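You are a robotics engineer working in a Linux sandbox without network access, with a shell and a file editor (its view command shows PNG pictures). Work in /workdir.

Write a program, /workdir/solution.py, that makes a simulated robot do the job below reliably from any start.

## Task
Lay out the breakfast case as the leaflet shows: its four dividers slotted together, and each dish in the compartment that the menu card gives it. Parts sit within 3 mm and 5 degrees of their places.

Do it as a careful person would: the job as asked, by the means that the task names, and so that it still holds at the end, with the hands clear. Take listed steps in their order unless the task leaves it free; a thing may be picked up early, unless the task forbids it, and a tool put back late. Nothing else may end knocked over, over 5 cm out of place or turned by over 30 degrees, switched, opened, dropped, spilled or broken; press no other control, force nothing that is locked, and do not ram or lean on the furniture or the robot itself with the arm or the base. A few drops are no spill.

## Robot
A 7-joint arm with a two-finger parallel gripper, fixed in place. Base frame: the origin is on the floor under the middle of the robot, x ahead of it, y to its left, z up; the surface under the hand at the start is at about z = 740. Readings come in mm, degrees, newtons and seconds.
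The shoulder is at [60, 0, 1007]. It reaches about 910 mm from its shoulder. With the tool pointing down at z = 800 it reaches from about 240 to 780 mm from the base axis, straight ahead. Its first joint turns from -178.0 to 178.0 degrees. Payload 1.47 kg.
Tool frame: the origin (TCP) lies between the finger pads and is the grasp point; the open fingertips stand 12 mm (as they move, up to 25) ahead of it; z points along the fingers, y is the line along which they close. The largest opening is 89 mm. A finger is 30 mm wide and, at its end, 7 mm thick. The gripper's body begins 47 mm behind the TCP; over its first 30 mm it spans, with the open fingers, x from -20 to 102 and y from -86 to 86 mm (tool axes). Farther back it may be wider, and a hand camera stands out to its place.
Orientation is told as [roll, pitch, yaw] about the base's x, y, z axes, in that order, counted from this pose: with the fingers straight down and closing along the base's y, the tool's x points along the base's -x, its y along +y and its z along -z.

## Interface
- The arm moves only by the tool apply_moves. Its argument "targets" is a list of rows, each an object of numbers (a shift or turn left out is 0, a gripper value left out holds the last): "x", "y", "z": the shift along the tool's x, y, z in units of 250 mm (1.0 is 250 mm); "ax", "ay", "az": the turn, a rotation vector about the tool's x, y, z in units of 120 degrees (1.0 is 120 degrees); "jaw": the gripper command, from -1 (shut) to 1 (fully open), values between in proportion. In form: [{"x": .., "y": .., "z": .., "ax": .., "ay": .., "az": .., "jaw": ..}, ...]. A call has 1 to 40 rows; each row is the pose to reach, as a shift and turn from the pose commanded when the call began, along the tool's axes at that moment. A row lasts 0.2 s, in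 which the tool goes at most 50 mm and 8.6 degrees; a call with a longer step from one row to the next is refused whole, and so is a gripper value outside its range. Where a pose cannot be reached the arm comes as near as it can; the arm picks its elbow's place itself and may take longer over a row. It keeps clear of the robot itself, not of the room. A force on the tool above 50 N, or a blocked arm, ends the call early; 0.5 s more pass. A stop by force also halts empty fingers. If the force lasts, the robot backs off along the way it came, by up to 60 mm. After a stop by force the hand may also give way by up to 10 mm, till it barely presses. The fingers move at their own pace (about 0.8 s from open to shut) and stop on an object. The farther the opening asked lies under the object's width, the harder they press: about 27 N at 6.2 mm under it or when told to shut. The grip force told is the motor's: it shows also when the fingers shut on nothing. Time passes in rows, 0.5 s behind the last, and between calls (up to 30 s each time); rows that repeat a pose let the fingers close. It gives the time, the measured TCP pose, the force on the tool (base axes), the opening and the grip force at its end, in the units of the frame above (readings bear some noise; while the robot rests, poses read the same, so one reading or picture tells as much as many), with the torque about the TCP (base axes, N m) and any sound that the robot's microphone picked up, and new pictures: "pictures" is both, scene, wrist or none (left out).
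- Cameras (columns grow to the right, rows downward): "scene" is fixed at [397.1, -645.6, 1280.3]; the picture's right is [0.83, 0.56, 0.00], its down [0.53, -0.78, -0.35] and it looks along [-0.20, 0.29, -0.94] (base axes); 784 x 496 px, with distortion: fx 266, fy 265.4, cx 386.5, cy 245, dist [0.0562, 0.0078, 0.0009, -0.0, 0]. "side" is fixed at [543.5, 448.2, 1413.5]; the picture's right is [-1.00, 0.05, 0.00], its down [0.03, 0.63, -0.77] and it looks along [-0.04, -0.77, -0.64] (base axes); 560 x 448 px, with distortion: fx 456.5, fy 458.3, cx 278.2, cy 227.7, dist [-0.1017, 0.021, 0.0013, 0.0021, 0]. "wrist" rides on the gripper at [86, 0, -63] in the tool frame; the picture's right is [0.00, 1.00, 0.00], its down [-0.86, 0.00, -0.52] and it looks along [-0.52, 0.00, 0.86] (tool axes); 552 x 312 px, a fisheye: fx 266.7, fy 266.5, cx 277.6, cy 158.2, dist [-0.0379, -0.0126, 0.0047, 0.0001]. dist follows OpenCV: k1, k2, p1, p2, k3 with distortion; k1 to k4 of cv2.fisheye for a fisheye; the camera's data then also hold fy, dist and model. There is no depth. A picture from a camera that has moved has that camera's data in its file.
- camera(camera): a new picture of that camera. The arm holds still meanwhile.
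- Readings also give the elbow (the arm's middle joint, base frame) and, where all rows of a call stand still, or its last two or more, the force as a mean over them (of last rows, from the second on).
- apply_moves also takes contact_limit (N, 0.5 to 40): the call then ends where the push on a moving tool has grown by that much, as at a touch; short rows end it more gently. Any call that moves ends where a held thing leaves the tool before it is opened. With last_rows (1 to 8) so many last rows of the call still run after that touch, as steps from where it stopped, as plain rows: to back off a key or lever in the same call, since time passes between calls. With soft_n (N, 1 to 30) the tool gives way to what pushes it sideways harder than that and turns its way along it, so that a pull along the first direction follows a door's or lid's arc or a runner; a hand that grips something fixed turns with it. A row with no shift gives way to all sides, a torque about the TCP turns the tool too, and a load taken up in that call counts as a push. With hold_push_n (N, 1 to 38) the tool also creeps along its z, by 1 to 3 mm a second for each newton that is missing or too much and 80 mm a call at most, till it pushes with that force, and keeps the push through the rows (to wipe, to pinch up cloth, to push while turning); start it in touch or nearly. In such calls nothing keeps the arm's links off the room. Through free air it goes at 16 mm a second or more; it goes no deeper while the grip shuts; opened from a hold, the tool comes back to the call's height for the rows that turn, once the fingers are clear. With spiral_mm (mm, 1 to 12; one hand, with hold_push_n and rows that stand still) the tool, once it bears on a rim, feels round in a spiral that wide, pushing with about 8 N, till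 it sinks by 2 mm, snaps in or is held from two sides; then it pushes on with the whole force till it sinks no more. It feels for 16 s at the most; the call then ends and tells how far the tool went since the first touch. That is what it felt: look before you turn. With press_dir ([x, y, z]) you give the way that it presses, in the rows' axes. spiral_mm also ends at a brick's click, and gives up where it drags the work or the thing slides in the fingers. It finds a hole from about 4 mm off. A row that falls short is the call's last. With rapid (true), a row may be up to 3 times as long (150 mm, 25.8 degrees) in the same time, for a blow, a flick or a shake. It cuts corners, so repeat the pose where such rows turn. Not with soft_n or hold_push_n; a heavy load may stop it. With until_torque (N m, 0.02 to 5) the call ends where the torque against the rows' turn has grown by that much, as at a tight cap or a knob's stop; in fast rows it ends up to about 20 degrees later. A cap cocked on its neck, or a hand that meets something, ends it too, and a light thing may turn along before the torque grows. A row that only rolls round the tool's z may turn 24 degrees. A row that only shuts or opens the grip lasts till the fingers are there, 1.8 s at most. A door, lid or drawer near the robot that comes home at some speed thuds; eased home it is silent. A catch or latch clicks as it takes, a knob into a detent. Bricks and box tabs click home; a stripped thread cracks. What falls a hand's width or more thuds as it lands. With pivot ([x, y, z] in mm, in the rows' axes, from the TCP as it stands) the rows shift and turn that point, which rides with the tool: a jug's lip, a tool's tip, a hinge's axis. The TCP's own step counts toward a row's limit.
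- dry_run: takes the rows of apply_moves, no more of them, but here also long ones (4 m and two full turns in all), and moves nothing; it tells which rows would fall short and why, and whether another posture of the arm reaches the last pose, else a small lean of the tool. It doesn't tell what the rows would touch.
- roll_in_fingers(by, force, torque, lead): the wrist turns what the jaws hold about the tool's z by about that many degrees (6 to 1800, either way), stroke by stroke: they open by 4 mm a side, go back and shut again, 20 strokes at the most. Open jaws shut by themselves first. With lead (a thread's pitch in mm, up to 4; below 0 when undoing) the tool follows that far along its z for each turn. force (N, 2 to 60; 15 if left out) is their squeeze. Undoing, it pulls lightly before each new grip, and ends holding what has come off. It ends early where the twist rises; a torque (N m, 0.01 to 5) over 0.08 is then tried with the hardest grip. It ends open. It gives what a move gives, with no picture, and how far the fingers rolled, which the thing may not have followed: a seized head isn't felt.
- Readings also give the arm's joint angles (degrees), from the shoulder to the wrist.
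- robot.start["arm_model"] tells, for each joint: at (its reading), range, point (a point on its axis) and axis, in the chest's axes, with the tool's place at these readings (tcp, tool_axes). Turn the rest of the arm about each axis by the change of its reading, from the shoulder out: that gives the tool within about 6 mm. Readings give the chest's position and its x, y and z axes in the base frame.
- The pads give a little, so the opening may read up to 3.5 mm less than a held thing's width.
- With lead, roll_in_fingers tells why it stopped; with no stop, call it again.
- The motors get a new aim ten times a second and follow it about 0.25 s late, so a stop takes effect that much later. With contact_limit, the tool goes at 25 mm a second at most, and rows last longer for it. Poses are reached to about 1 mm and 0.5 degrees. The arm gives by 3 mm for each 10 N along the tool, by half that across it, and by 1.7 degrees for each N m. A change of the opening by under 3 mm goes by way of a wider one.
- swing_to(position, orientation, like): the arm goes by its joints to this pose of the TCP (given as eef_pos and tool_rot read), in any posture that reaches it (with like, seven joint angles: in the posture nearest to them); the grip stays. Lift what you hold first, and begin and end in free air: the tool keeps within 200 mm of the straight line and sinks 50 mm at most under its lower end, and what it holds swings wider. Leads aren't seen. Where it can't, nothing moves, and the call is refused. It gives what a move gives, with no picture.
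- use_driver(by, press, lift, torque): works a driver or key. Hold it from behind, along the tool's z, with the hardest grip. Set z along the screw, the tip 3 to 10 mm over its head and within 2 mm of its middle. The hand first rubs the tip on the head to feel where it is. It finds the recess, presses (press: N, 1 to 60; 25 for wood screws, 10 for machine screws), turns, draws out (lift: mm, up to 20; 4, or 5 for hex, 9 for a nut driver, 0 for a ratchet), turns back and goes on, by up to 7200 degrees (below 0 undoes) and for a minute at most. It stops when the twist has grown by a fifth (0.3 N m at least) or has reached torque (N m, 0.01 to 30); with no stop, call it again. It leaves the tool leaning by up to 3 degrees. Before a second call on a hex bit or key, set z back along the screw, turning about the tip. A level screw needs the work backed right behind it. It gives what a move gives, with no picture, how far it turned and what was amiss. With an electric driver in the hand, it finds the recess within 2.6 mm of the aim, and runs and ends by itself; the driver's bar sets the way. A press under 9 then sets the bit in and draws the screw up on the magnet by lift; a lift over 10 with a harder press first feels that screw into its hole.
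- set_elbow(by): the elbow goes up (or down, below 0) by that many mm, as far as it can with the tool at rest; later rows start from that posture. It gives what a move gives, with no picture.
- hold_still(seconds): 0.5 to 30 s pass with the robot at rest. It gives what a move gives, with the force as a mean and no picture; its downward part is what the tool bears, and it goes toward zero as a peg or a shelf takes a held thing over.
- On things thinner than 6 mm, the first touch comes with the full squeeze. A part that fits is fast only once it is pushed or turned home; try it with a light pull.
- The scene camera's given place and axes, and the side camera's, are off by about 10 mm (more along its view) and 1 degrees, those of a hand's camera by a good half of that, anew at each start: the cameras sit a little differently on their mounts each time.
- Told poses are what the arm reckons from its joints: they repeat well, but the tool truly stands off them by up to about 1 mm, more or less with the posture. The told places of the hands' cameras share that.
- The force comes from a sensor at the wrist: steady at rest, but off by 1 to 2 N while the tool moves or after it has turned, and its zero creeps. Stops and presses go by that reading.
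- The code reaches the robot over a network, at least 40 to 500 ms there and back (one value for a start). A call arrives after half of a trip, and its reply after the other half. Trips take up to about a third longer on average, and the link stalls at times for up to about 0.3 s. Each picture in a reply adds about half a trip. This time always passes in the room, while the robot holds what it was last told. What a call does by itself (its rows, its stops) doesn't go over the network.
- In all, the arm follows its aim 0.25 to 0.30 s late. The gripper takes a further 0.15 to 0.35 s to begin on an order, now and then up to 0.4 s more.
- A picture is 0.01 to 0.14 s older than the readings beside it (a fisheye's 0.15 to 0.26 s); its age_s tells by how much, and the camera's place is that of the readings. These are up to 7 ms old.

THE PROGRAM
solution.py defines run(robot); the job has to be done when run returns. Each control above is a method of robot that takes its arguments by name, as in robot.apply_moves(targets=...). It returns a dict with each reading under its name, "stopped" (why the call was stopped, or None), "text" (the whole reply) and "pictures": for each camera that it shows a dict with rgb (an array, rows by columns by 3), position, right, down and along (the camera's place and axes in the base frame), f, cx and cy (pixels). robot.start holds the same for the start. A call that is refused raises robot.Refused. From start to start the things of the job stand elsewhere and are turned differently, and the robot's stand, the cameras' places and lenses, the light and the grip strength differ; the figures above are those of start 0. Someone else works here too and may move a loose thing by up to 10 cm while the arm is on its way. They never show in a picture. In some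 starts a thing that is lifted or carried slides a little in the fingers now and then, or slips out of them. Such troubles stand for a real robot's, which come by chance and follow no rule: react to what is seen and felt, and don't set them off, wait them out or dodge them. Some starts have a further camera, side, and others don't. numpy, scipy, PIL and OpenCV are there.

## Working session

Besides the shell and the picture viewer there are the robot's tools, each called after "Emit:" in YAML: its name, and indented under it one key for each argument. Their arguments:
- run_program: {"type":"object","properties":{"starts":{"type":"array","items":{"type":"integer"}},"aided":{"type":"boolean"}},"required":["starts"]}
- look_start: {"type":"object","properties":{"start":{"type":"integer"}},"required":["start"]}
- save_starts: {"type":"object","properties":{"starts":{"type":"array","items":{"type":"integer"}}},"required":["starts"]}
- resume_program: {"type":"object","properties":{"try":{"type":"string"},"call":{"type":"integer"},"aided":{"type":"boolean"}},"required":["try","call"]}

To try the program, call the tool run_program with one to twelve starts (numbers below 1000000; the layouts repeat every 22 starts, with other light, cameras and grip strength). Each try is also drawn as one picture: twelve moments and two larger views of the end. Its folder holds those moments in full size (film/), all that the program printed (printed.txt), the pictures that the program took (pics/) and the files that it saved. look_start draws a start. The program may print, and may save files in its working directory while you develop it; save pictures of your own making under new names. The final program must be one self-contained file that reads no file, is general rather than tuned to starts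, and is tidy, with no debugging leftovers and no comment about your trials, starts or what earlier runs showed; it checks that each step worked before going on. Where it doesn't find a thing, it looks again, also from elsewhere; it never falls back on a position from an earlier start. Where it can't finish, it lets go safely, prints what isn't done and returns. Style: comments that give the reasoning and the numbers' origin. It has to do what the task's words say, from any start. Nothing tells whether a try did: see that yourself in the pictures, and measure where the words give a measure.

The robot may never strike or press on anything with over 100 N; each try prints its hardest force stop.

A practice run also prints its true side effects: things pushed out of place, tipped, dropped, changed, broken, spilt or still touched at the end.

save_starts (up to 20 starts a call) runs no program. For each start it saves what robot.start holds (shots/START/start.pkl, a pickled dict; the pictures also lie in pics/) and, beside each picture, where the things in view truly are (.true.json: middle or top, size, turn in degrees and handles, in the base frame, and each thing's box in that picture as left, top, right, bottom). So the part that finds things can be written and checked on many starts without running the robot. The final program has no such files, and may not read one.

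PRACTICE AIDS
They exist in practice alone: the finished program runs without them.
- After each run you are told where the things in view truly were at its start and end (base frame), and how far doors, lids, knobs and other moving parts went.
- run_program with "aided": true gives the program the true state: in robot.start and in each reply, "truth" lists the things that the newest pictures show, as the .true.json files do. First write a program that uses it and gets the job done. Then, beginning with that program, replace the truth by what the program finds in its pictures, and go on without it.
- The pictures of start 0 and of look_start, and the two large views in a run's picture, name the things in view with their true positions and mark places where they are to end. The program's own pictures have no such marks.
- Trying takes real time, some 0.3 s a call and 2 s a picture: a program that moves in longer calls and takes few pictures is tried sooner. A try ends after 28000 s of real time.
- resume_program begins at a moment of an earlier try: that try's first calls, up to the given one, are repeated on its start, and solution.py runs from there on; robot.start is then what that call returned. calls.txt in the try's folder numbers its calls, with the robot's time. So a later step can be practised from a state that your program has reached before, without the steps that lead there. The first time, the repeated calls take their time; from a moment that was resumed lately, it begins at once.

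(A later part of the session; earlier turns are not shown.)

```bash
cd /workdir; cat build.sh; cat prog/a_head.py prog/b_see.py
```

```text
#!/bin/sh
cd /workdir; cat prog/[a-y]_*.py > solution.py
[ "$1" = clean ] || cat dev/debug.py $2 >> solution.py
python3 -m py_compile solution.py && wc -l solution.py
"""Lays out the breakfast case: long dividers, short dividers, then the dishes row by row.

Everything is found with the wrist camera, whose mount is first calibrated on the case. Each
part is looked at just before it is gripped, measured in the hand, lowered to a touch and
checked in its place. Lengths are in mm, angles in degrees, forces in N; a pose is a 4 x 4
matrix in the base frame.
"""
import itertools
from collections import namedtuple

import cv2
import numpy as np
from numpy.linalg import inv, norm
from scipy.ndimage import gaussian_filter1d
from scipy.optimize import linear_sum_assignment
from scipy.spatial.transform import Rotation

# ---------------------------------------------------------------------------------------------
# The kit, as measured on its parts. A part's frame lies at its middle, z up, x along its length.

TABLE = 740.0
CASE = np.array([222.0, 204.0, 30.0])
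WALL = 6.0
FLOOR = 8.0                       # the case's floor, and the holder's slots, above the table
CELL = np.array([72.0, 66.0])     # from one compartment to the next
HOLDER = np.array([120.0, 200.0, 16.0])
SLOTS = ((-78, "red"), (-26, "red"), (26, "black"), (78, "black"))     # along the holder's y
DIVIDER = {"red": np.array([209.0, 6.0, 26.0]), "black": np.array([190.0, 6.0, 26.0])}
DISH = np.array([52.0, 52.0, 45.0])
FOOD = {"purple": "yellow", "orange": "green", "green": "yellow",      # the colour in each dish
        "yellow": "black", "blue": "white", "pink": "green",
        "brown": "white", "white": "plum", "teal": "orange"}
BOARD_SLOPE = 62                  # the leaflet and the menu card lean back on struts
LEAFLET = (420, 305)              # width, and length up the slope
CARD = (180, 216)


class Trouble(Exception):
    """A step did not work."""


# ---------------------------------------------------------------------------------------------
# Geometry. The helpers take single poses and stacks of poses alike.

UP = np.array([0.0, 0.0, 1.0])


def unit(v):
    return v / np.maximum(norm(v, axis=-1, keepdims=True), 1e-9)


def wrap(angle):
    return (angle + 180) % 360 - 180


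def heading(v):
    return np.degrees(np.arctan2(v[1], v[0]))


def between(a, b):
    return np.degrees(np.arccos(np.clip(unit(a) @ unit(b), -1, 1)))


def grid(*axes):
    return np.array(list(itertools.product(*axes)), float)


def circle(radius, z, count):
    angle = np.linspace(0, 2 * np.pi, count, endpoint=False)
    return np.column_stack([radius * np.cos(angle), radius * np.sin(angle), np.full(count, z)])


def frame(origin, axes=np.eye(3)):
    pose = np.zeros(np.broadcast_shapes(np.shape(origin)[:-1], axes.shape[:-2]) + (4, 4))
    pose[..., :3, :3], pose[..., :3, 3], pose[..., 3, 3] = axes, origin, 1
    return pose


def shift(x=0.0, y=0.0, z=0.0):
    return frame([x, y, z])


def turn(x=0.0, y=0.0, z=0.0):
    """The pose of a rotation vector."""
    return frame(np.zeros(3), cv2.Rodrigues(np.radians([x, y, z]))[0])


def stepped(pose, step):
    """The pose after a shift and a turn (six numbers) in its own frame."""
    return pose @ frame(step[..., :3], Rotation.from_rotvec(np.radians(step[..., 3:])).as_matrix())


def step_between(start, goal):
    """The six numbers that take start to goal."""
    relative = inv(start) @ goal
    return np.hstack([place(relative), Rotation.from_matrix(relative[..., :3, :3]).as_rotvec(degrees=True)])


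def place(pose):
    return pose[..., :3, 3]


def apart(a, b):
    return norm(place(a) - place(b), axis=-1)


def apply(pose, points):
    return points @ np.swapaxes(pose[..., :3, :3], -1, -2) + place(pose)[..., None, :]


def gap(points, pose, size):
    """How far points are from a box, or from a dish; below zero inside."""
    local = abs(apply(inv(pose), points))
    if size is DISH:
        local[..., :2] = norm(local[..., :2], axis=-1, keepdims=True) * [1, 0]
    beyond = local - size / 2
    return norm(np.maximum(beyond, 0), axis=-1) + np.minimum(beyond.max(-1), 0)


def board_block(foot, width, length):
    """A leaning board with the room behind it, as a box."""
    return foot @ turn(x=BOARD_SLOPE) @ shift(0, length / 2, -150), np.array([width, length, 300.0])


def standing(xy, yaw, size, base=TABLE):
    """The pose of a thing of this size that stands upright."""
    return shift(*xy[:2], base + size[2] / 2) @ turn(z=yaw)


# ---------------------------------------------------------------------------------------------
# The robot's shape, from its description.

SHOULDER = np.array([60.0, 0.0, 1007.0])
UNTURNED = turn(y=180)            # the tool's pose at zero roll, pitch and yaw
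DOWN = turn(x=180)                # fingers down, with the camera toward +x
CAMERA = shift(86, 0, -63.4) @ turn(y=-31.14) @ turn(z=90)             # in the tool's frame
WIDEST = 89.0


def azimuth(pose):
    return heading(place(pose) - SHOULDER)


def fingertip(opening):
    """How far the tips stand ahead of the TCP: the links swing them back as they open."""
    return np.interp(opening, [0, 24, 44, 70, WIDEST], [24.5, 25, 23.7, 19, 12])


def finger_blocks(opening):
    """The corners of each finger's plate, of the rib on its back and of its link."""
    pad, tip = opening / 2, fingertip(opening)
    plate = grid([-15, 15], [pad, pad + 7], [tip, tip - 31])
    rib = grid([-7, 7], [pad, pad + 14], [tip - 6, tip - 60])
    link = np.vstack([grid([-15, 15], [pad + 2, pad + 20], [tip - 32, tip - 80]),
                      grid([-15, 15], [pad + 50], [tip - 62, tip - 90])])
    return [block * [1, side, 1] for side in (-1, 1) for block in (plate, rib, link)]


# ---------------------------------------------------------------------------------------------
# Seeing. A thing is described by probes (points that should show a colour), which find it, and
# by edges (dark on their inner side), which fix its pose to a fraction of a pixel.

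# Hue, its tolerance, least saturation, least and most brightness: measured on the parts in
# pictures that are scaled to make the table white. The glaze pales much where it mirrors.
HUES = {"red": (0, 11, .35, .25, .95), "orange": (19, 9, .35, .6, 2), "brown": (18, 16, .12, .2, .65),
        "wood": (33, 9, .17, .55, 1.2), "yellow": (47, 9, .35, .5, 2), "green": (115, 28, .2, .2, 2),
        "teal": (184, 18, .22, .2, 2), "blue": (226, 14, .28, .2, 2), "purple": (266, 18, .2, .2, 2),
        "pink": (335, 17, .14, .6, 2), "plum": (351, 8, .35, .25, .95)}

Probe = namedtuple("Probe", "colour points normals", defaults=[UP])
# An edge counts where its face is turned to the camera and the face beyond it is not.
Edges = namedtuple("Edges", "points tangents normals beyond")


def ramp(value, zero, one):
    return np.clip((value - zero) / (one - zero), 0, 1)


class View:
    """One wrist picture. Its maps hold NaN where the fingers or the lens's rim hide the room."""

    def __init__(self, picture, tool, opening, mount):
        self.picture, self.tool, self.opening = picture, tool, opening
        self.camera = tool @ mount
        rgb = picture["rgb"].astype(np.float32)
        clear = np.zeros(rgb.shape[:2], np.uint8)
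        cv2.circle(clear, (round(picture["cx"]), round(picture["cy"])), rgb.shape[1] // 2 - 4, 1, -1)
        for block in finger_blocks(opening):
            corners = self.pixels(apply(inv(mount), block)).round().astype(np.int32)
            cv2.fillConvexPoly(clear, cv2.convexHull(corners), 0)
        clear = cv2.erode(clear, np.ones((5, 5), np.uint8)) > 0
        self.veil = np.where(clear, 0, np.nan).astype(np.float32)
        # The table fills most of the pale pixels: it gives the exposure and the colour cast.
        shown = rgb[clear][::7]
        rgb /= np.median(shown[shown.min(1) >= .7 * np.percentile(shown.min(1), 92)], 0) + 1e-3
        rgb = cv2.GaussianBlur(rgb, (0, 0), .7)
        self.tones = np.sqrt(rgb) + self.veil[..., None]          # the root brings out dark edges
        self.hsv = cv2.cvtColor(rgb, cv2.COLOR_RGB2HSV)
        self.grey = rgb.mean(2) + self.veil
        self.maps = {}

    def pixels(self, points):
        """Where points in the camera's frame show (OpenCV's fisheye model)."""
        lens = self.picture
        x, y, z = np.moveaxis(points, -1, 0).astype(np.float32, order="C")
        off_axis = np.sqrt(x * x + y * y) + 1e-6
        angle = np.minimum(np.arctan2(off_axis, z), 1.5)
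        scale = angle * np.polyval(np.float32([*lens["dist"][::-1], 1]), angle * angle) / off_axis
        return np.stack([x * scale * float(lens["f"]) + float(lens["cx"]),
                         y * scale * float(lens["fy"]) + float(lens["cy"])], -1)

    def shows(self, colour):
        """How well each pixel fits a colour, from 0 to 1."""
        if colour not in self.maps:
            hue, saturation, value = cv2.split(self.hsv)
            if colour.startswith("not "):
                fit = 1 - self.shows(colour[4:])
            elif colour == "black":
                fit = ramp(value, .6, .36) * ramp(saturation * value, .16, .08)
            elif colour == "white":
                fit = ramp(value, .5, .8) * ramp(saturation, .2, .1)
            elif colour == "vivid":
                fit = ramp(saturation, .14, .28)
            elif colour == "pale":                                # table or paper, also in shade
                fit = ramp(value, .42, .7) * ramp(saturation, .26, .16)
            else:
                middle, tolerance, vivid, darkest, lightest = HUES[colour]
                fit = (np.exp(-.5 * (wrap(hue - middle) / tolerance) ** 2)
                       * ramp(saturation, .4 * vivid, vivid)
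                       * ramp(value, .6 * darkest, darkest) * ramp(value, 1.3 * lightest, lightest))
            self.maps[colour] = fit + self.veil
        return self.maps[colour]

    def colour_at(self, poses, probe):
        """The fit at each point of a probe, for poses in the camera's frame; NaN if unseen."""
        fit = sample(self.shows(probe.colour), self.pixels(apply(poses, probe.points)))
        return np.where(facing(poses, probe.points, probe.normals), fit, np.nan)

    def outline(self, pose, edges):
        """The edge points that show at a pose in the camera's frame, their pixels and normals."""
        at = self.pixels(apply(pose, edges.points))
        along = unit(self.pixels(apply(pose, edges.points + edges.tangents)) - at)
        shown = (facing(pose, edges.points, edges.normals) & ~facing(pose, edges.points, edges.beyond)
                 & np.isfinite(sample(self.veil, at[None])[0]))
        return edges.points[shown], at[shown], along[shown, ::-1] * np.float32([-1, 1])

    def match(self, pose, edges, reach):
        """For each visible edge point, the best step from dark to light within reach pixels.

        Gives the points, the pixels of the steps, the outward directions there and weights.
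        """
        points, at, out = self.outline(pose, edges)
        if not len(points):
            return points, at, out, np.zeros(0)
        along = out[:, ::-1] * np.float32([1, -1])
        blur = max(1.2, reach / 1.5)                              # in samples, two to the pixel
        pad = round(3 * blur)
        offsets = np.arange(-2 * reach - pad, 2 * reach + pad + 1, dtype=np.float32) / 2
        lines = at[:, None] + offsets[:, None] * out[:, None]
        strips = np.mean([sample(self.grey, lines + k * along[:, None]) for k in (-1.5, 0, 1.5)], 0)
        shown = np.isfinite(strips[:, len(offsets) // 2 - 4:][:, :9]).all(1)
        steps = gaussian_filter1d(strips[shown], blur, order=1, truncate=3)[:, pad:-pad] * 2.5 * blur
        before, middle, after, offsets = steps[:, :-2], steps[:, 1:-1], steps[:, 2:], offsets[pad + 1:-pad - 1]
        peaks = np.where((middle > before) & (middle > after), middle, 0) * (1 - .3 * (offsets / reach) ** 2)
        refined = np.nan_to_num(offsets + np.clip((after - before) / (8 * middle - 4 * (before + after) + 1e-9), -.25, .25))
        offset = np.take_along_axis(refined, peaks.argmax(1)[:, None], 1)
        return points[shown], at[shown] + offset * out[shown], out[shown], ramp(peaks.max(1), .02, .12)


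def sample(image, pixels):
    return cv2.remap(image, pixels, None, cv2.INTER_LINEAR, borderValue=np.nan)


def facing(poses, points, normals):
    """Which points lie on a surface that is turned to the camera, for poses in its frame."""
    normals = np.broadcast_to(normals, points.shape)
    return place(inv(poses)) @ normals.T > np.sum(normals * points, 1)


def likeness(views, poses, probes):
    """From 0 to 1, how well things at these poses would explain the views.

    Near views count most. It is a geometric mean over the probes, as all of them have to fit.
    """
    local = [inv(view.camera) @ poses for view in views]
    weights = [(400 / np.maximum(norm(place(seen), axis=1), 100)) ** 4 for seen in local]
    logs = []
    for probe in probes:
        fits = [view.colour_at(seen, probe) for view, seen in zip(views, local)]
        total = sum(weight * np.nansum(fit, 1) for weight, fit in zip(weights, fits))
        count = sum(weight * np.isfinite(fit).sum(1) for weight, fit in zip(weights, fits))
        logs.append(np.log(.02 + total / (count + .01 * len(probe.points))))
    return np.exp(np.mean(logs, 0))


def search(score, seeds, spread):
    """The pose with the highest score, and that score.

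    The best seeds climb by random steps of this spread (three shifts, three turns); each round
    keeps fewer of them and takes shorter steps.
    """
    random = np.random.default_rng(0)
    poses = seeds
    scores = np.concatenate([score(batch) for batch in np.array_split(seeds, len(seeds) // 2000 + 1)])
    for stage, keep in enumerate((128, 96, 64, 32, 16, 8, 4, 2, 1)):
        steps = random.normal(size=(max(12, 160 // keep), 6)) * spread * .75 ** stage
        steps[0] = 0
        tried = stepped(poses[np.argsort(-scores)[:keep], None], steps)
        scores = score(tried.reshape(-1, 4, 4)).reshape(len(tried), -1)
        poses, scores = tried[np.arange(len(tried)), scores.argmax(1)], scores.max(1)
    return poses[0], scores[0]


def find(views, seeds, probes, spread):
    return search(lambda poses: likeness(views, poses, probes), seeds, spread)


def trace(views, pose, edges, spread):
    """The pose nearby whose edges lie best on those in the views, and their contrast (0 to 1)."""
    outlines = [(view, *view.outline(inv(view.camera) @ pose, edges)) for view in views]

    def score(poses):
        contrasts = [np.zeros((len(poses), 1))]
        for view, points, at, out in outlines:
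            if len(points):
                moved = view.pixels(apply(inv(view.camera) @ poses, points)) - at
                there = at + out * np.sum(moved * out, -1, keepdims=True)
                step = norm(sample(view.tones, there + out) - sample(view.tones, there - out), axis=-1)
                contrasts.append(np.nan_to_num(step / (step + .06), nan=.25))   # bare grain gives .25
        # A slight pull toward the given pose settles what the views leave open.
        strayed = step_between(pose, poses) / np.maximum(spread, 1e-3 + .1 * max(spread))
        return np.hstack(contrasts).mean(1) - .003 * np.sum(strayed ** 2, 1)

    steps = np.random.default_rng(1).normal(size=(1500, 6)) * spread
    return search(score, stepped(pose, steps), np.array(spread) / 3)


def adjust(views, seen_from, edges, spread, reaches, x=None):
    """Robust least squares: the numbers x that lay the edges on those in the views.

    seen_from(view, x) is the thing's pose in that view's camera; spread is how far from zero each
    number is expected (0 holds it). Also gives the share of the edge points that agree.
    """
    def misses(x):
        return np.concatenate([np.sum((view.pixels(apply(seen_from(view, x), points)) - found) * out, 1)
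                               for view, (points, found, out, _) in zip(views, matches)])

    free = np.flatnonzero(spread)
    prior = 1 / np.array(spread, float)[free] ** 2
    x = np.zeros(len(spread)) if x is None else x.copy()
    for reach in reaches:
        matches = [view.match(seen_from(view, x), edges, reach) for view in views]
        trust = np.concatenate([match[3] for match in matches])
        miss = misses(x)
        slopes = np.column_stack([(misses(x + .1 * axis) - miss) / .1 for axis in np.eye(len(x))[free]])
        step = np.zeros(len(free))
        for scale in (reach / 1.5, reach / 3, reach / 3, reach / 3):
            weighted = slopes.T * trust / (1 + ((miss + slopes @ step) / scale) ** 2)
            step = -np.linalg.solve(weighted @ slopes + np.diag(prior), weighted @ miss + prior * x[free])
        x[free] += step
    return x, np.sum(trust * (abs(miss + slopes @ step) < 1.2)) / max(len(trust), 25)


def fit(views, pose, edges, spread, reaches=(6, 4, 3, 2)):
    """The pose nearby that fits the edges in the views, and the share of them that agree."""
    x, agreement = adjust(views, lambda view, x: inv(view.camera) @ stepped(pose, x), edges, spread, reaches)
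    return stepped(pose, x), agreement


def seeds_around(middle, radius, spacing, z, yaws=(0,)):
    """Upright poses on a grid over a disc."""
    steps = np.arange(-(radius // spacing), radius // spacing + 1) * spacing
    spots = grid(steps, steps, [0])
    spots = spots[norm(spots, axis=1) <= radius] + [*middle[:2], z]
    return np.concatenate([frame(spots) @ turn(z=yaw) for yaw in yaws])


# ---------------------------------------------------------------------------------------------
# What the things look like.

OUTWARD = circle(1, 0, 60)


def level_edges(points, tangents):
    normals = np.tile(UP, (len(points), 1))
    return Edges(points, tangents, normals, -normals)


def rectangle(length, width, z, count):
    """So many points on each edge of a level rectangle, counter-clockwise as seen from above."""
    corners = np.array([[1, 1, 0], [-1, 1, 0], [-1, -1, 0], [1, -1, 0]]) * [length / 2, width / 2, 0]
    sides = np.roll(corners, -1, 0) - corners
    points = corners + np.linspace(0, 1, count + 2)[1:-1, None, None] * sides + z * UP
    return level_edges(points.reshape(-1, 3), np.tile(unit(sides), (count, 1)))


def ring_edges(radius, z, normals, beyond):
    return Edges(*np.broadcast_arrays(radius * OUTWARD + z * UP, np.cross(UP, OUTWARD), normals, beyond))


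def joined(*parts):
    return Edges(*map(np.vstack, zip(*parts)))


def box_edges(size, count):
    """The outline of a box from any side."""
    faces = []
    for face in (turn(), turn(x=180), turn(x=90), turn(x=-90), turn(y=90), turn(y=-90)):
        length, width, height = abs(size @ face[:3, :3])
        edges = rectangle(length, width, height / 2, count)
        faces.append([apply(face, part) for part in edges._replace(beyond=np.cross(edges.tangents, UP))])
    return joined(*faces)


def case_rim(inset, count):
    return rectangle(CASE[0] - 2 * inset, CASE[1] - 2 * inset, CASE[2] / 2, count)


def on_board(colour, points):
    """A probe on a leaning board, whose frame lies at the middle of its foot with x to the right."""
    slope = turn(x=BOARD_SLOPE)
    return Probe(colour, apply(slope, points), slope[:3, 2])


def around(middles, offsets):
    return (middles[:, None] + offsets).reshape(-1, 3)


# The glossy rim is lighter than the wall inside it and darker than the table outside it.
CASE_EDGES = joined(case_rim(0, 42), case_rim(WALL, 42))
CASE_PROBES = [Probe("not pale", case_rim(5, 6).points), Probe("pale", case_rim(-8, 6).points),
               Probe("black", case_rim(3, 6).points),
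               Probe("red", grid([-85, -36, 36, 85], [-75, -33, 33, 75], [FLOOR]))]

RIM_EDGES = joined(ring_edges(23.2, 22.9, UP, -UP), ring_edges(25.8, 22.4, UP, -UP))
DISH_EDGES = joined(RIM_EDGES, ring_edges(21.8, -22.5, OUTWARD - .07 * UP, -UP))

DISCS = grid([163.5, 111, 58.5], [-53, 0, 53], [0])[:, [1, 0, 2]]      # 37 wide, back row first
CARD_PROBES = [on_board("vivid", around(DISCS[row:row + 3], circle(13, 0, 6))) for row in (0, 3, 6)]
CARD_PROBES += [on_board("white", around(DISCS[column::3], circle(26, 0, 6))) for column in range(3)]
PANELS = grid([-150, -50, 50, 150], [66, 193], [0])                    # the leaflet's eight drawings
LEAFLET_PROBES = [on_board("not pale", around(PANELS[column:column + 2], grid([-33, 0, 33], [-12, 12], [0])))
                  for column in (0, 2, 4, 6)]
LEAFLET_PROBES += [on_board("pale", around(PANELS, grid([-51, 51], [0], [0]))),
                   on_board("pale", around(PANELS, grid([-25, 25], [-46, 50], [0])))]


def dish_probes(colour):
    top, outward = DISH[2] / 2, circle(1, 0, 12)
    return [Probe(colour, np.vstack([circle(24.7, top, 12), circle(25, 10, 12), circle(24, -5, 12)]),
                  np.vstack([np.tile(UP, (12, 1)), outward - .45 * UP, outward - .45 * UP])),
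            Probe(FOOD[colour], np.vstack([circle(11, top - 1, 8), circle(4, top - 1, 3)])),
            Probe("not pale", circle(22, top, 12)),
            Probe("pale", circle(34, top, 12), .4 * UP - outward)]


def top_edges(size):
    """The edges of a divider's top; its glossy faces only mirror the table."""
    return rectangle(size[0] - .5, size[1] - .5, size[2] / 2 - .3, 20)


def divider_probes(colour):
    """A divider that stands in the holder, with both ends out over the table."""
    half, _, top = DIVIDER[colour] / 2
    return [*(Probe(colour, grid(side * (half - np.array([3, 8, 16, 26, 36])), [0], [top])) for side in (-1, 1)),
            Probe(colour, grid(np.linspace(-55, 55, 9), [0], [top])),
            Probe("pale", grid([-half - 4, half + 4], [-2, 2], [top])),
            Probe("wood", grid([-40, 0, 40], [-16, 16], [-5]))]


def holder_probes(filled):
    """The holder with dividers in the slots of these numbers."""
    top = HOLDER[2] / 2
    probes = [Probe("wood", grid([-52, -20, 20, 52], [-92, -52, 0, 52, 92], [top])),
              Probe("white", np.vstack([grid([-72, 72], [-52, 0, 52], [-top]),
                                        grid([-40, 0, 40], [-125, 125], [-top])])),
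              Probe("not pale", grid([-50, -20, 20, 50], [y for y, _ in SLOTS], [top]))]
    for y, colour in (SLOTS[slot] for slot in filled):
        length, _, height = DIVIDER[colour]
        probes.append(Probe(colour, grid(np.linspace(-.47, .47, 10) * length, [y], [height - 4])))
    return probes


def read_menu(views, card):
    """The colours of the card's nine discs, back row first and from left to right."""
    colours = list(FOOD)
    fits = [[likeness(views, card[None], [on_board(colour, disc + circle(10, 0, 8))])[0]
             for colour in colours] for disc in DISCS]
    discs, chosen = linear_sum_assignment(np.log(fits), maximize=True)
    return [colours[k] for k in chosen], np.array(fits)[discs, chosen].min()


def calibrate(views, case):
    """The camera's true mount and the case's pose, from views of the case with the hand turned.

    An error of the mount turns with the hand while the case stays, which tells the two apart.
    """
    def seen_from(view, x):
        return inv(view.tool @ stepped(CAMERA, x[:6])) @ stepped(case, x[6:])

    spread = [8, 8, 12, 1, 1, 1, 20, 20, 0, 0, 0, 5]              # twice the mount's told error
    # The outer edge goes first: from far off the two edges of the rim cannot be told apart.
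    x, _ = adjust(views, seen_from, case_rim(0, 42), spread, (24, 16, 10, 6, 4))
    x, agreement = adjust(views, seen_from, CASE_EDGES, spread, (3, 2, 2), x)
    return stepped(CAMERA, x[:6]), stepped(case, x[6:]), agreement
```

```bash
cd /workdir; cat prog/c_arm.py
```

```text
# ---------------------------------------------------------------------------------------------
# Moving. Ways are laid out round the base, so that they neither cross it nor wind up the wrist.

CRUISE = 865.0                    # a carried dish then passes 15 mm over the dishes in the case


class Slipped(Trouble):
    """The held part has left the fingers."""


def pose_at(angle, radius, z, twist=0.0, roll=0.0, pitch=0.0):
    """A tool pose. Without twist the camera is on the far side; pitch raises the camera's side."""
    return (shift(*SHOULDER[:2]) @ turn(z=angle) @ shift(radius, 0, z)
            @ turn(z=-twist) @ turn(x=roll) @ turn(y=-pitch) @ DOWN)


def coordinates(pose):
    """The numbers that give this pose in pose_at."""
    yaw, roll, pitch = Rotation.from_matrix((pose @ DOWN)[:3, :3]).as_euler("ZXY", degrees=True)
    return np.array([azimuth(pose), norm((place(pose) - SHOULDER)[:2]), pose[2, 3],
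                     wrap(azimuth(pose) - yaw), roll, -pitch])


def at_height(pose, z):
    return shift(z=z - pose[2, 3]) @ pose


def way(start, goal, step, bow=0.0):
    """Poses from start to goal, at most step mm and 8 degrees apart, bowed toward the base."""
    first, last = coordinates(start), coordinates(goal)
    count = 1
    while True:
        poses = np.array([pose_at(*first + share * (last - first) - [0, bow * np.sin(np.pi * share), 0, 0, 0, 0])
                          for share in np.linspace(0, 1, count + 1)])
        turns = Rotation.from_matrix((inv(poses[:-1]) @ poses[1:])[:, :3, :3]).magnitude()
        excess = max(apart(poses[:-1], poses[1:]).max() / step, np.degrees(turns.max()) / 8)
        if excess <= 1:
            return poses[1:]
        count = int(count * excess) + 1


def reachable(poses):
    """Whether the arm takes these poses with the elbow up, short of its joints' ends.

    From the arm model: the upper arm is 298 long and the forearm 351; the wrist's centre lies
    247 behind the TCP and 76 off the tool's axis, on the side that the forearm comes from.
    """
    tool_x, tool_z = poses[..., :3, 0], poses[..., :3, 2]
    flange = place(poses) - 247 * tool_z - SHOULDER
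    forearm = unit(flange * [1, 1, 0])
    for _ in range(8):
        bend = np.sum(forearm * tool_z, -1, keepdims=True)
        side = unit(forearm - bend * tool_z)
        wrist = flange - 76 * side
        span = norm(wrist, axis=-1, keepdims=True)
        slope = (np.arcsin(wrist[..., 2:] / span)
                 - np.arccos(np.clip((span ** 2 + 351 ** 2 - 298 ** 2) / (2 * 351 * span), -1, 1)))
        forearm = unit(wrist * [1, 1, 0]) * np.cos(slope) + UP * np.sin(slope)
    return ((span[..., 0] < 641) & (bend[..., 0] < np.cos(np.radians(20)))
            & (np.sum(side * tool_x, -1) > np.cos(np.radians(150))))


def overhead(pose):
    """The pose at cruising height or above, drawn toward the base if the reach asks for it."""
    angle, radius, z, *turns = coordinates(pose)
    poses = np.array([pose_at(angle, radius - inward, max(z, CRUISE), *turns) for inward in range(0, 250, 5)])
    return poses[reachable(poses).argmax()]


def hand(opening):
    """Points on the hand's surface: the fingers, the camera and the body up to the wrist."""
    fingers = [(block[:, None] + block).reshape(-1, 3) / 2 for block in finger_blocks(opening)]
    body = [circle(radius, z, 12) for radius, z in ((50, -80), (80, -140), (60, -200), (70, -260))]
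    return np.unique(np.vstack([*fingers, grid([50, 102], [-40, 0, 40], [-47, -110]), *body]), axis=0)


def clearance(poses, points, obstacles):
    """For each pose, the least distance of these points on the tool from the obstacles."""
    return np.min([gap(apply(poses, points), *obstacle).min(-1) for obstacle in obstacles], 0)


class Arm:
    """Keeps the commanded pose, from which the rows of a call count."""

    def __init__(self, robot):
        self.robot, self.reading = robot, robot.start
        self.pose, self.opening, self.mount = self.measured(), WIDEST, CAMERA
        self.load = np.zeros((0, 3))                              # points on what is held

    def measured(self):
        axes = Rotation.from_euler("xyz", self.reading["tool_rot"], degrees=True).as_matrix()
        return frame(self.reading["eef_pos"], axes) @ UNTURNED

    def width(self):
        return self.reading["gripper_width"]

    def follow(self, poses, **options):
        """Runs through the poses, a row for each; True if a touch has ended that early."""
        for batch in np.array_split(poses, (len(poses) + 39) // 40):
            rows = [dict(zip(("x", "y", "z", "ax", "ay", "az"), row), jaw=2 * self.opening / WIDEST - 1)
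                    for row in (step_between(self.pose, batch) / np.repeat([250, 120], 3)).tolist()]
            self.reading = self.robot.apply_moves(targets=rows, **options)
            stop = self.reading["stopped"] or ""
            if "on the row's line" in stop:
                line = unit(place(batch[-1]) - place(self.pose))
                nearest = batch[apart(batch, self.measured()).argmin()]
                self.pose = shift(*line * (line @ (place(self.measured()) - place(nearest)))) @ nearest
                return True
            if stop or "out of reach" in self.reading["text"]:
                self.pose = self.measured()
                raise Slipped("it slipped out") if "left the tool" in stop else Trouble(stop or "out of reach")
            self.pose = batch[-1]
            if len(self.load) and self.width() < self.opening + 2:
                raise Slipped("it slipped out")
        return False

    def go(self, goal, step=30):
        self.follow(way(self.pose, goal, step))

    def feel(self, goal, force, step):
        """Goes toward the goal till the push has grown by this force; True if it has."""
        return self.follow(way(self.pose, goal, step), contact_limit=force)

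    def rise(self):
        if self.pose[2, 3] < CRUISE - 1:
            self.go(overhead(self.pose), 20)

    def set_fingers(self, opening):
        self.opening = opening
        self.follow([self.pose] * 2)

    def grip(self, width):
        self.set_fingers(max(0, width - 7))                       # that far under, it grips fully
        if not -4.5 < self.width() - width < 2.5:                 # the pads give by up to 3.5
            self.release(width + 12)
            raise Trouble("the fingers did not shut on it")

    def release(self, opening):
        self.load = np.zeros((0, 3))
        self.set_fingers(opening)

    def look(self):
        """A view from here. The row at rest outlasts the picture's age."""
        self.follow([self.pose], pictures="wrist")
        picture = self.reading["pictures"]["wrist"]
        # The camera's axes are told more finely than the tool's angles.
        axes = np.column_stack([picture[axis] for axis in ("right", "down", "along")]) @ CAMERA[:3, :3].T
        tool = frame(self.reading["eef_pos"], Rotation.from_matrix(axes).as_matrix())
        return View(picture, tool, self.width(), self.mount)

    def swing(self, goal):
        """Goes by the joints, to the posture with the elbow straight up; by rows if refused."""
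        angle, _, _, twist, _, _ = coordinates(goal).tolist()
        angles = Rotation.from_matrix((goal @ UNTURNED)[:3, :3]).as_euler("xyz", degrees=True)
        try:
            self.reading = self.robot.swing_to(position=place(goal).tolist(), orientation=angles.tolist(),
                                               like=[angle, 0, 0, 105, 0, 75, twist])
            self.pose = self.measured() if self.reading["stopped"] else goal
        except self.robot.Refused:
            self.go(goal)

    def raise_elbow(self):
        """Rows let the elbow drift to the side, which costs reach and room for the wrist."""
        if abs(self.reading["joint angles"][2]) > 12:
            self.swing(self.pose)
```

```bash
cd /workdir; cat prog/d_job.py
```

```text
# ---------------------------------------------------------------------------------------------
# The job.

# Rings of views as azimuths, radius, height and pitch: first the table, then the boards behind
# it. The second survey fills the gaps of the first and reaches farther round.
SURVEYS = ((((45, 10, -25, -60), 480, 1100, 28), ((-50, -15, 20), 520, 1050, 55)),
           (((62, 28, -8, -42, -78), 400, 1020, 22), ((-68, -32, 2, 38), 620, 1050, 40)))
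TRIES = 5
DISH_OPENING = 70.0               # 9 mm of play on either side of a dish on the table
CELL_OPENING = 59.0               # just free of a dish, as its neighbours stand close
DIVIDER_OPENING = 20.0


def pinch(x, z, opening, roll=0.0, pitch=0.0):
    """The tool pose that has the middle between the fingertips at this point of a part."""
    return shift(x, 0, z) @ turn(x=roll) @ turn(y=-pitch) @ DOWN @ shift(z=-fingertip(opening))


def dish_grips(dish, pitch):
    """Grips all round a dish's rim. The tips stay above the dividers, which end 19 below it."""
    depth = min(14, (16.5 - 15 * np.sin(np.radians(pitch))) / np.cos(np.radians(pitch)))
    turned = np.array([frame(place(dish)) @ turn(z=yaw) for yaw in range(0, 360, 6)])
    return turned @ pinch(0, DISH[2] / 2, DISH[0], pitch=pitch) @ shift(z=depth)


def divider_grip(divider, colour, roll, pitch):
    """A grip on a divider, and the divider's pose in that grip.

    It lies off the middle, so that the camera sees the end; a black one is held where the fingers
    fit between the red ones. A rolled hand tilts the divider in its wide slot, about a line 9 mm
    under its middle. The lowest corner of the open fingers stays 1.5 mm above the holder.
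    """
    tilted = divider @ shift(z=-9) @ turn(x=roll) @ shift(z=9)
    height = -3.5 + np.sin(np.radians([pitch, abs(roll)])) @ [15, DIVIDER_OPENING / 2 + 7]
    hold = pinch(25 if colour == "red" else 12, height, DIVIDER[colour][1], pitch=pitch)
    return tilted @ hold, inv(hold)


class Job:
    def __init__(self, robot):
        self.arm = Arm(robot)
        self.views, self.surveys = [], 0
        self.things = {}                                          # name: (pose, size)
        self.case = self.holder = None
        self.menu = []
        self.filled = list(range(len(SLOTS)))                     # the holder's slots

    # Getting about ---------------------------------------------------------------------------

    def obstacles(self, *but):
        return [thing for name, thing in self.things.items() if name not in but]

    def awkwardness(self, grips, opening, *but):
        """A cost for tool poses: it grows steeply as the hand has less than 12 mm of room."""
        room = clearance(grips, hand(opening), self.obstacles(*but))
        twists = np.array([coordinates(grip)[3] for grip in grips])
        return np.where(reachable(grips), np.maximum(12 - room, 0) ** 2 + (twists / 50) ** 2, np.inf)

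    def travel(self, goal):
        """Up, across and down to the goal, bending the way where a board is in it."""
        self.arm.rise()
        over = overhead(goal)
        boards = [self.things[name] for name in ("leaflet", "menu card") if name in self.things]
        points = np.vstack([hand(self.arm.opening), self.arm.load])

        def room(poses):
            return min(25, clearance(poses, points, boards).min() if boards else 25) - 100 * np.sum(~reachable(poses))

        step = 30 if len(self.arm.load) else 45
        across = max((way(self.arm.pose, over, step, bow) for bow in (0, 40, 80, 140)), key=room)
        self.arm.follow([*across, over, *way(over, goal, 20)])

    # Finding things --------------------------------------------------------------------------

    def survey(self):
        self.arm.rise()
        self.arm.set_fingers(WIDEST)
        self.views = []
        for angles, radius, z, pitch in SURVEYS[self.surveys % len(SURVEYS)]:
            for angle in angles:
                station = pose_at(angle, radius, z, pitch=pitch)
                if self.surveys:
                    self.travel(station)
                else:
                    self.arm.swing(station)
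                self.views.append(self.arm.look())
        self.surveys += 1

    def look_round(self, spot):
        """Views of a spot from four sides, each from as far out as the boards allow."""
        self.arm.rise()
        self.arm.set_fingers(WIDEST)
        views = []
        for twist in np.array([135, 45, -45, -135]) * (1 if coordinates(self.arm.pose)[3] > 0 else -1):
            for out in (70, 30, -10, -50):
                station = overhead(shift(*spot[:2, 3], 930) @ turn(z=azimuth(spot) - twist) @ shift(out) @ DOWN)
                if reachable(station) and clearance(station, hand(WIDEST), self.obstacles()) > 20:
                    self.travel(station)
                    self.arm.raise_elbow()
                    views.append(self.arm.look())
                    break
        return views

    def seek(self, name, seeds, probes, spread, least):
        """Finds a thing on the free table in the last survey, or else in a new one."""
        for pose, size in self.obstacles(name, *FOOD):
            seeds = seeds[gap(place(seeds), pose, size) > 15]
        for again in range(len(SURVEYS)):
            if again:
                self.survey()
            pose, score = find(self.views, seeds, probes, spread)
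            if score > least:
                return pose
        raise Trouble(f"the {name} was not found")

    def calibrate(self):
        """Looks at the case from close by, along each of its sides that the wrist can turn to."""
        sides = sorted((self.case @ turn(z=yaw) for yaw in range(0, 360, 90)),
                       key=lambda side: coordinates(side @ DOWN)[3])
        close = []
        for side, offset in itertools.product(sides, ((25, 45, 160), (25, -35, 110))):
            station = side @ shift(*offset) @ DOWN
            if reachable(station):
                self.travel(station)
                self.arm.raise_elbow()
                close.append(self.arm.look())
        self.arm.mount, case, agreement = calibrate(self.views + close, self.case)
        if agreement < .45:
            raise Trouble("the camera could not be calibrated on the case")
        self.views = [View(view.picture, view.tool, view.opening, self.arm.mount) for view in self.views]
        # The case's front is the long side that faces the robot; its y points to the back.
        self.note_case(case if case[:3, 1] @ (place(case) - SHOULDER) > 0 else case @ turn(z=180))

    def note_case(self, case):
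        self.case = case
        self.things["case"] = case @ shift(z=2), CASE + [0, 0, 4]     # up to the dividers' tops

    def follow_case(self, view):
        """Keeps the case's pose up to date, as it stands loose."""
        case, agreement = fit([view], self.case, CASE_EDGES, [3, 3, 0, 0, 0, 1.5], (4, 3, 2))
        if agreement < .2:
            raise Trouble("the case is not where it was")
        self.note_case(case)

    def find_board(self, name, probes, size, spacing):
        seeds = seeds_around([450, -150], 700, spacing, TABLE, range(0, 360, 15))
        seeds = seeds[np.sum(seeds[:, :2, 1] * unit(place(seeds)[:, :2]), 1) > .5]      # facing the robot
        board = self.seek(name, seeds, probes, [spacing / 2, spacing / 2, 0, 0, 0, 7], .6)
        self.things[name] = board_block(board, *size)
        return board

    def find_dish(self, colour):
        seeds = seeds_around([350, -100], 620, 12, TABLE + DISH[2] / 2)
        self.things[colour] = self.seek(f"{colour} dish", seeds, dish_probes(colour), [5, 5, 0, 0, 0, 0], .6), DISH

    def take_stock(self):
        # The wrist may start wound up: bring it back on its own side before swinging freely.
        angle, radius, z, twist, _, _ = coordinates(self.arm.pose)
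        if abs(twist) > 120:
            self.arm.swing(pose_at(angle, radius, z, 120 * np.sign(self.arm.reading["joint angles"][6])))
        self.survey()
        seeds = seeds_around([450, -50], 520, 20, TABLE + CASE[2] / 2, range(0, 180, 15))
        self.case = self.seek("case", seeds, CASE_PROBES, [10, 10, 0, 0, 0, 7], .55)
        self.calibrate()
        self.find_board("leaflet", LEAFLET_PROBES, LEAFLET, 24)
        seeds = seeds_around([450, 100], 620, 18, TABLE + HOLDER[2] / 2, range(0, 360, 15))
        self.holder = self.seek("holder", seeds, holder_probes(self.filled), [9, 9, 0, 0, 0, 7], .65)
        self.things["holder"] = self.holder @ shift(z=9), np.array([209.0, 200, 34])    # with its dividers
        self.menu, _ = read_menu(self.views, self.find_board("menu card", CARD_PROBES, CARD, 16))
        for colour in FOOD:
            self.find_dish(colour)

    # Dividers --------------------------------------------------------------------------------

    def plan_divider(self, divider, colour, seat):
        """The least awkward ends to have under the camera, and the lean that the reach needs."""
        plans = []
        for pitch, roll in grid([10, 20, 30], [0, -4, 4, -8, 8, -12, 12, -16, 16, -20, 20, -24, 24]):
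            ends = [np.array([pose, pose @ turn(z=180)]) for pose in (divider, self.case @ seat)]
            takes = self.awkwardness(shift(z=25) @ divider_grip(ends[0], colour, roll, pitch)[0], DIVIDER_OPENING, "holder")
            puts = self.awkwardness(shift(z=45) @ divider_grip(ends[1], colour, 0, pitch)[0], DIVIDER_OPENING, "case")
            plans.append((takes.min() + puts.min() + pitch + 4 * abs(roll),
                          ends[0][takes.argmin()], inv(self.case) @ ends[1][puts.argmin()], roll, pitch))
        cost, *plan = min(plans, key=lambda plan: plan[0])
        if cost == np.inf:
            raise Trouble("it is out of reach")
        return plan

    def take_divider(self, colour, seat):
        """Draws the nearest divider of this colour. Gives its pose in the hand, and its seat."""
        slots = {slot: self.holder @ shift(0, SLOTS[slot][0], DIVIDER[colour][2] / 2)
                 for slot in self.filled if SLOTS[slot][1] == colour}
        if not slots:
            raise Trouble("none is left in the holder")
        slot = min(slots, key=lambda slot: coordinates(slots[slot] @ DOWN)[1])
        divider = slots[slot]
        for _ in range(TRIES):
            aim, seat, roll, pitch = self.plan_divider(divider, colour, seat)
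            self.arm.opening = DIVIDER_OPENING
            self.travel(overhead(divider_grip(aim, colour, roll, pitch)[0]))
            self.arm.raise_elbow()
            view = self.arm.look()
            divider, score = find([view], stepped(aim, grid(range(-30, 31, 5), range(-24, 25, 3), [0], [0], [0], [-3, 0, 3])),
                                  divider_probes(colour), [2, 1, 0, 0, 0, 1])
            if score < .4:
                raise Trouble("it was not seen in the holder")
            divider, _ = trace([view], divider, top_edges(DIVIDER[colour]), [3, 2, 0, 0, 0, 1])
            if apart(divider, aim) < 7:
                break
        grip, held = divider_grip(divider, colour, roll, pitch)
        self.arm.go(shift(z=24) @ grip, 20)
        if self.arm.feel(grip, 5, 5) and apart(self.arm.pose, grip) > 2.5:
            raise Trouble("the fingers met something")
        self.arm.grip(DIVIDER[colour][1])
        self.arm.load = apply(held, grid([-.5, 0, .5], [0], [-.5]) * DIVIDER[colour])
        self.filled.remove(slot)
        self.arm.go(shift(z=24) @ grip, 8)
        return held, seat

    def slot_in(self, colour, held, seat):
        """Lowers the held divider into its seat, trying a little aside where it lands on an edge."""
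        # From here the divider's end shows against the table, in one picture with the case's rim.
        self.travel(self.case @ seat @ shift(30, 0, 55) @ inv(held))
        view = self.arm.look()
        self.follow_case(view)
        held = inv(view.tool) @ trace([view], view.tool @ held, top_edges(DIVIDER[colour]), [1, .5, 0, 0, 0, .3])[0]
        for aside in ((0, 0), (0, 1.2), (0, -1.2), (1.2, 0), (-1.2, 0)):
            home = self.case @ seat @ shift(*aside) @ inv(held)
            self.arm.go(shift(z=31) @ home, 15)
            self.arm.feel(shift(z=-5) @ home, 5, 2)
            if self.arm.pose[2, 3] - home[2, 3] < 15:
                break
        self.arm.release(DIVIDER_OPENING)

    def press_home(self, seat):
        """Presses lightly on the divider's middle with shut fingers; gives how high it stands."""
        top = self.case @ seat @ shift(z=DIVIDER["red"][2] / 2)
        touch = top @ pinch(0, 0, 0)
        self.arm.go(shift(z=32) @ self.arm.pose, 15)
        self.arm.set_fingers(0)
        self.arm.go(shift(z=16) @ touch)
        self.arm.feel(shift(z=-6) @ touch, 5, 2)
        return self.arm.pose[2, 3] - touch[2, 3]

    def lay_divider(self, colour, seat):
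        held, seat = self.take_divider(colour, seat)
        self.slot_in(colour, held, seat)
        if abs(self.press_home(seat)) > 2.5:
            raise Trouble("it does not sit on the case's floor")

    # Dishes ----------------------------------------------------------------------------------

    def cell(self, colour):
        row, column = divmod(self.menu.index(colour), 3)
        return self.case @ shift(*CELL * [column - 1, 1 - row], FLOOR + (DISH[2] - CASE[2]) / 2)

    def best_grip(self, colour, dish, pitch, opening):
        grips = dish_grips(dish, pitch)
        costs = self.awkwardness(grips, opening, colour, *(["case"] if opening == CELL_OPENING else []))
        costs[~reachable(shift(z=CRUISE - grips[0, 2, 3]) @ grips)] = np.inf
        return costs.min(), grips[costs.argmin()]

    def plan_dish(self, colour):
        """The grip for a dish. It is set down with the same pitch, which keeps it level."""
        plans = []
        for pitch in (0, 10, 20, 30, 40):
            cost, grip = self.best_grip(colour, self.things[colour][0], pitch, DISH_OPENING)
            plans.append((cost + self.best_grip(colour, self.cell(colour), pitch, CELL_OPENING)[0] + pitch, grip))
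            if plans[-1][0] < pitch + 30:
                break
        cost, grip = min(plans, key=lambda plan: plan[0])
        if cost == np.inf:
            raise Trouble("it is out of reach")
        return grip

    def spot(self, view, colour, near, radius):
        """Notes where an upright dish stands, if it is within this radius."""
        on_table = near[2, 3] < TABLE + 25
        probes = dish_probes(colour)[:None if on_table else -1]
        dish, score = find([view], seeds_around(place(near), radius, 6, near[2, 3]), probes, [3, 3, 0, 0, 0, 0])
        if score < .55:
            raise Trouble("it is not where it was")
        dish, _ = trace([view], dish, DISH_EDGES if on_table else RIM_EDGES, [2, 2, 0, 0, 0, 0])
        self.things[colour] = dish, DISH
        return dish

    def take_dish(self, colour):
        """Grips a dish once it is seen to stand still; gives its pose in the hand."""
        for _ in range(TRIES):
            aim, grip = self.things[colour][0], self.plan_dish(colour)
            self.arm.rise()
            self.arm.opening = DISH_OPENING
            self.travel(overhead(grip))
            self.arm.raise_elbow()
            self.arm.go(shift(z=36) @ grip, 20)
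            dish = self.spot(self.arm.look(), colour, aim, 130)
            if apart(dish, aim) > 8:
                continue
            grip = shift(*place(dish) - place(aim)) @ grip
            self.arm.go(shift(z=24) @ grip)
            if self.arm.feel(grip, 4, 5) or apart(self.spot(self.arm.look(), colour, dish, 130), dish) > 3.5:
                continue
            self.arm.grip(DISH[0])
            held = inv(grip) @ frame(place(dish)) @ turn(z=heading(grip[:3, 0]))
            self.arm.load = apply(held, circle(DISH[0] / 2, -DISH[2] / 2, 8))
            return held
        raise Trouble("it did not come between the fingers")

    def set_down(self, colour, held):
        _, goal = self.best_grip(colour, self.cell(colour), coordinates(self.arm.pose)[5], CELL_OPENING)
        self.travel(overhead(goal))
        view = self.arm.look()
        self.follow_case(view)
        held = inv(view.tool) @ trace([view], view.tool @ held, DISH_EDGES, [.7, .3, 2.5, 0, .7, 0])[0]
        foot = shift(z=-DISH[2] / 2)
        goal = shift(*place(self.cell(colour) @ foot) - place(goal @ held @ foot)) @ goal
        self.arm.go(at_height(goal, CRUISE - 5))
        self.arm.go(shift(z=34) @ goal, 15)
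        touched = self.arm.feel(shift(z=-8) @ goal, 3, 3)
        if not touched or self.arm.pose[2, 3] - goal[2, 3] > 8:
            raise Trouble("it did not reach the case's floor")
        self.arm.release(CELL_OPENING)
        self.things[colour] = self.cell(colour), DISH

    def lay_dish(self, colour):
        self.set_down(colour, self.take_dish(colour))
        self.arm.go(shift(z=45) @ self.arm.pose, 15)
        view = self.arm.look()
        self.follow_case(view)
        if apart(self.spot(view, colour, self.cell(colour), 12), self.cell(colour)) > 2.5:
            raise Trouble("it is off its place")


def run(robot):
    job = Job(robot)
    job.take_stock()
    steps = [(job.lay_divider, ("red", shift(0, side * CELL[1] / 2, 6))) for side in (1, -1)]
    steps += [(job.lay_divider, ("black", shift(side * CELL[0] / 2, 0, 6) @ turn(z=90))) for side in (1, -1)]
    steps += [(job.lay_dish, (job.menu[k],)) for k in (2, 1, 0, 5, 4, 3, 8, 7, 6)]
    for step, arguments in steps:
        try:
            step(*arguments)
        except Trouble as trouble:
            print("Not done:", arguments[0], trouble)
            job.arm.release(max(job.arm.opening, job.arm.width() + 8))
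            if isinstance(trouble, Slipped):
                job.look_round(job.arm.pose)
    job.arm.rise()
    job.travel(pose_at(azimuth(job.case), coordinates(job.case @ DOWN)[1] - 40, 930, pitch=25))
    job.arm.look()
```

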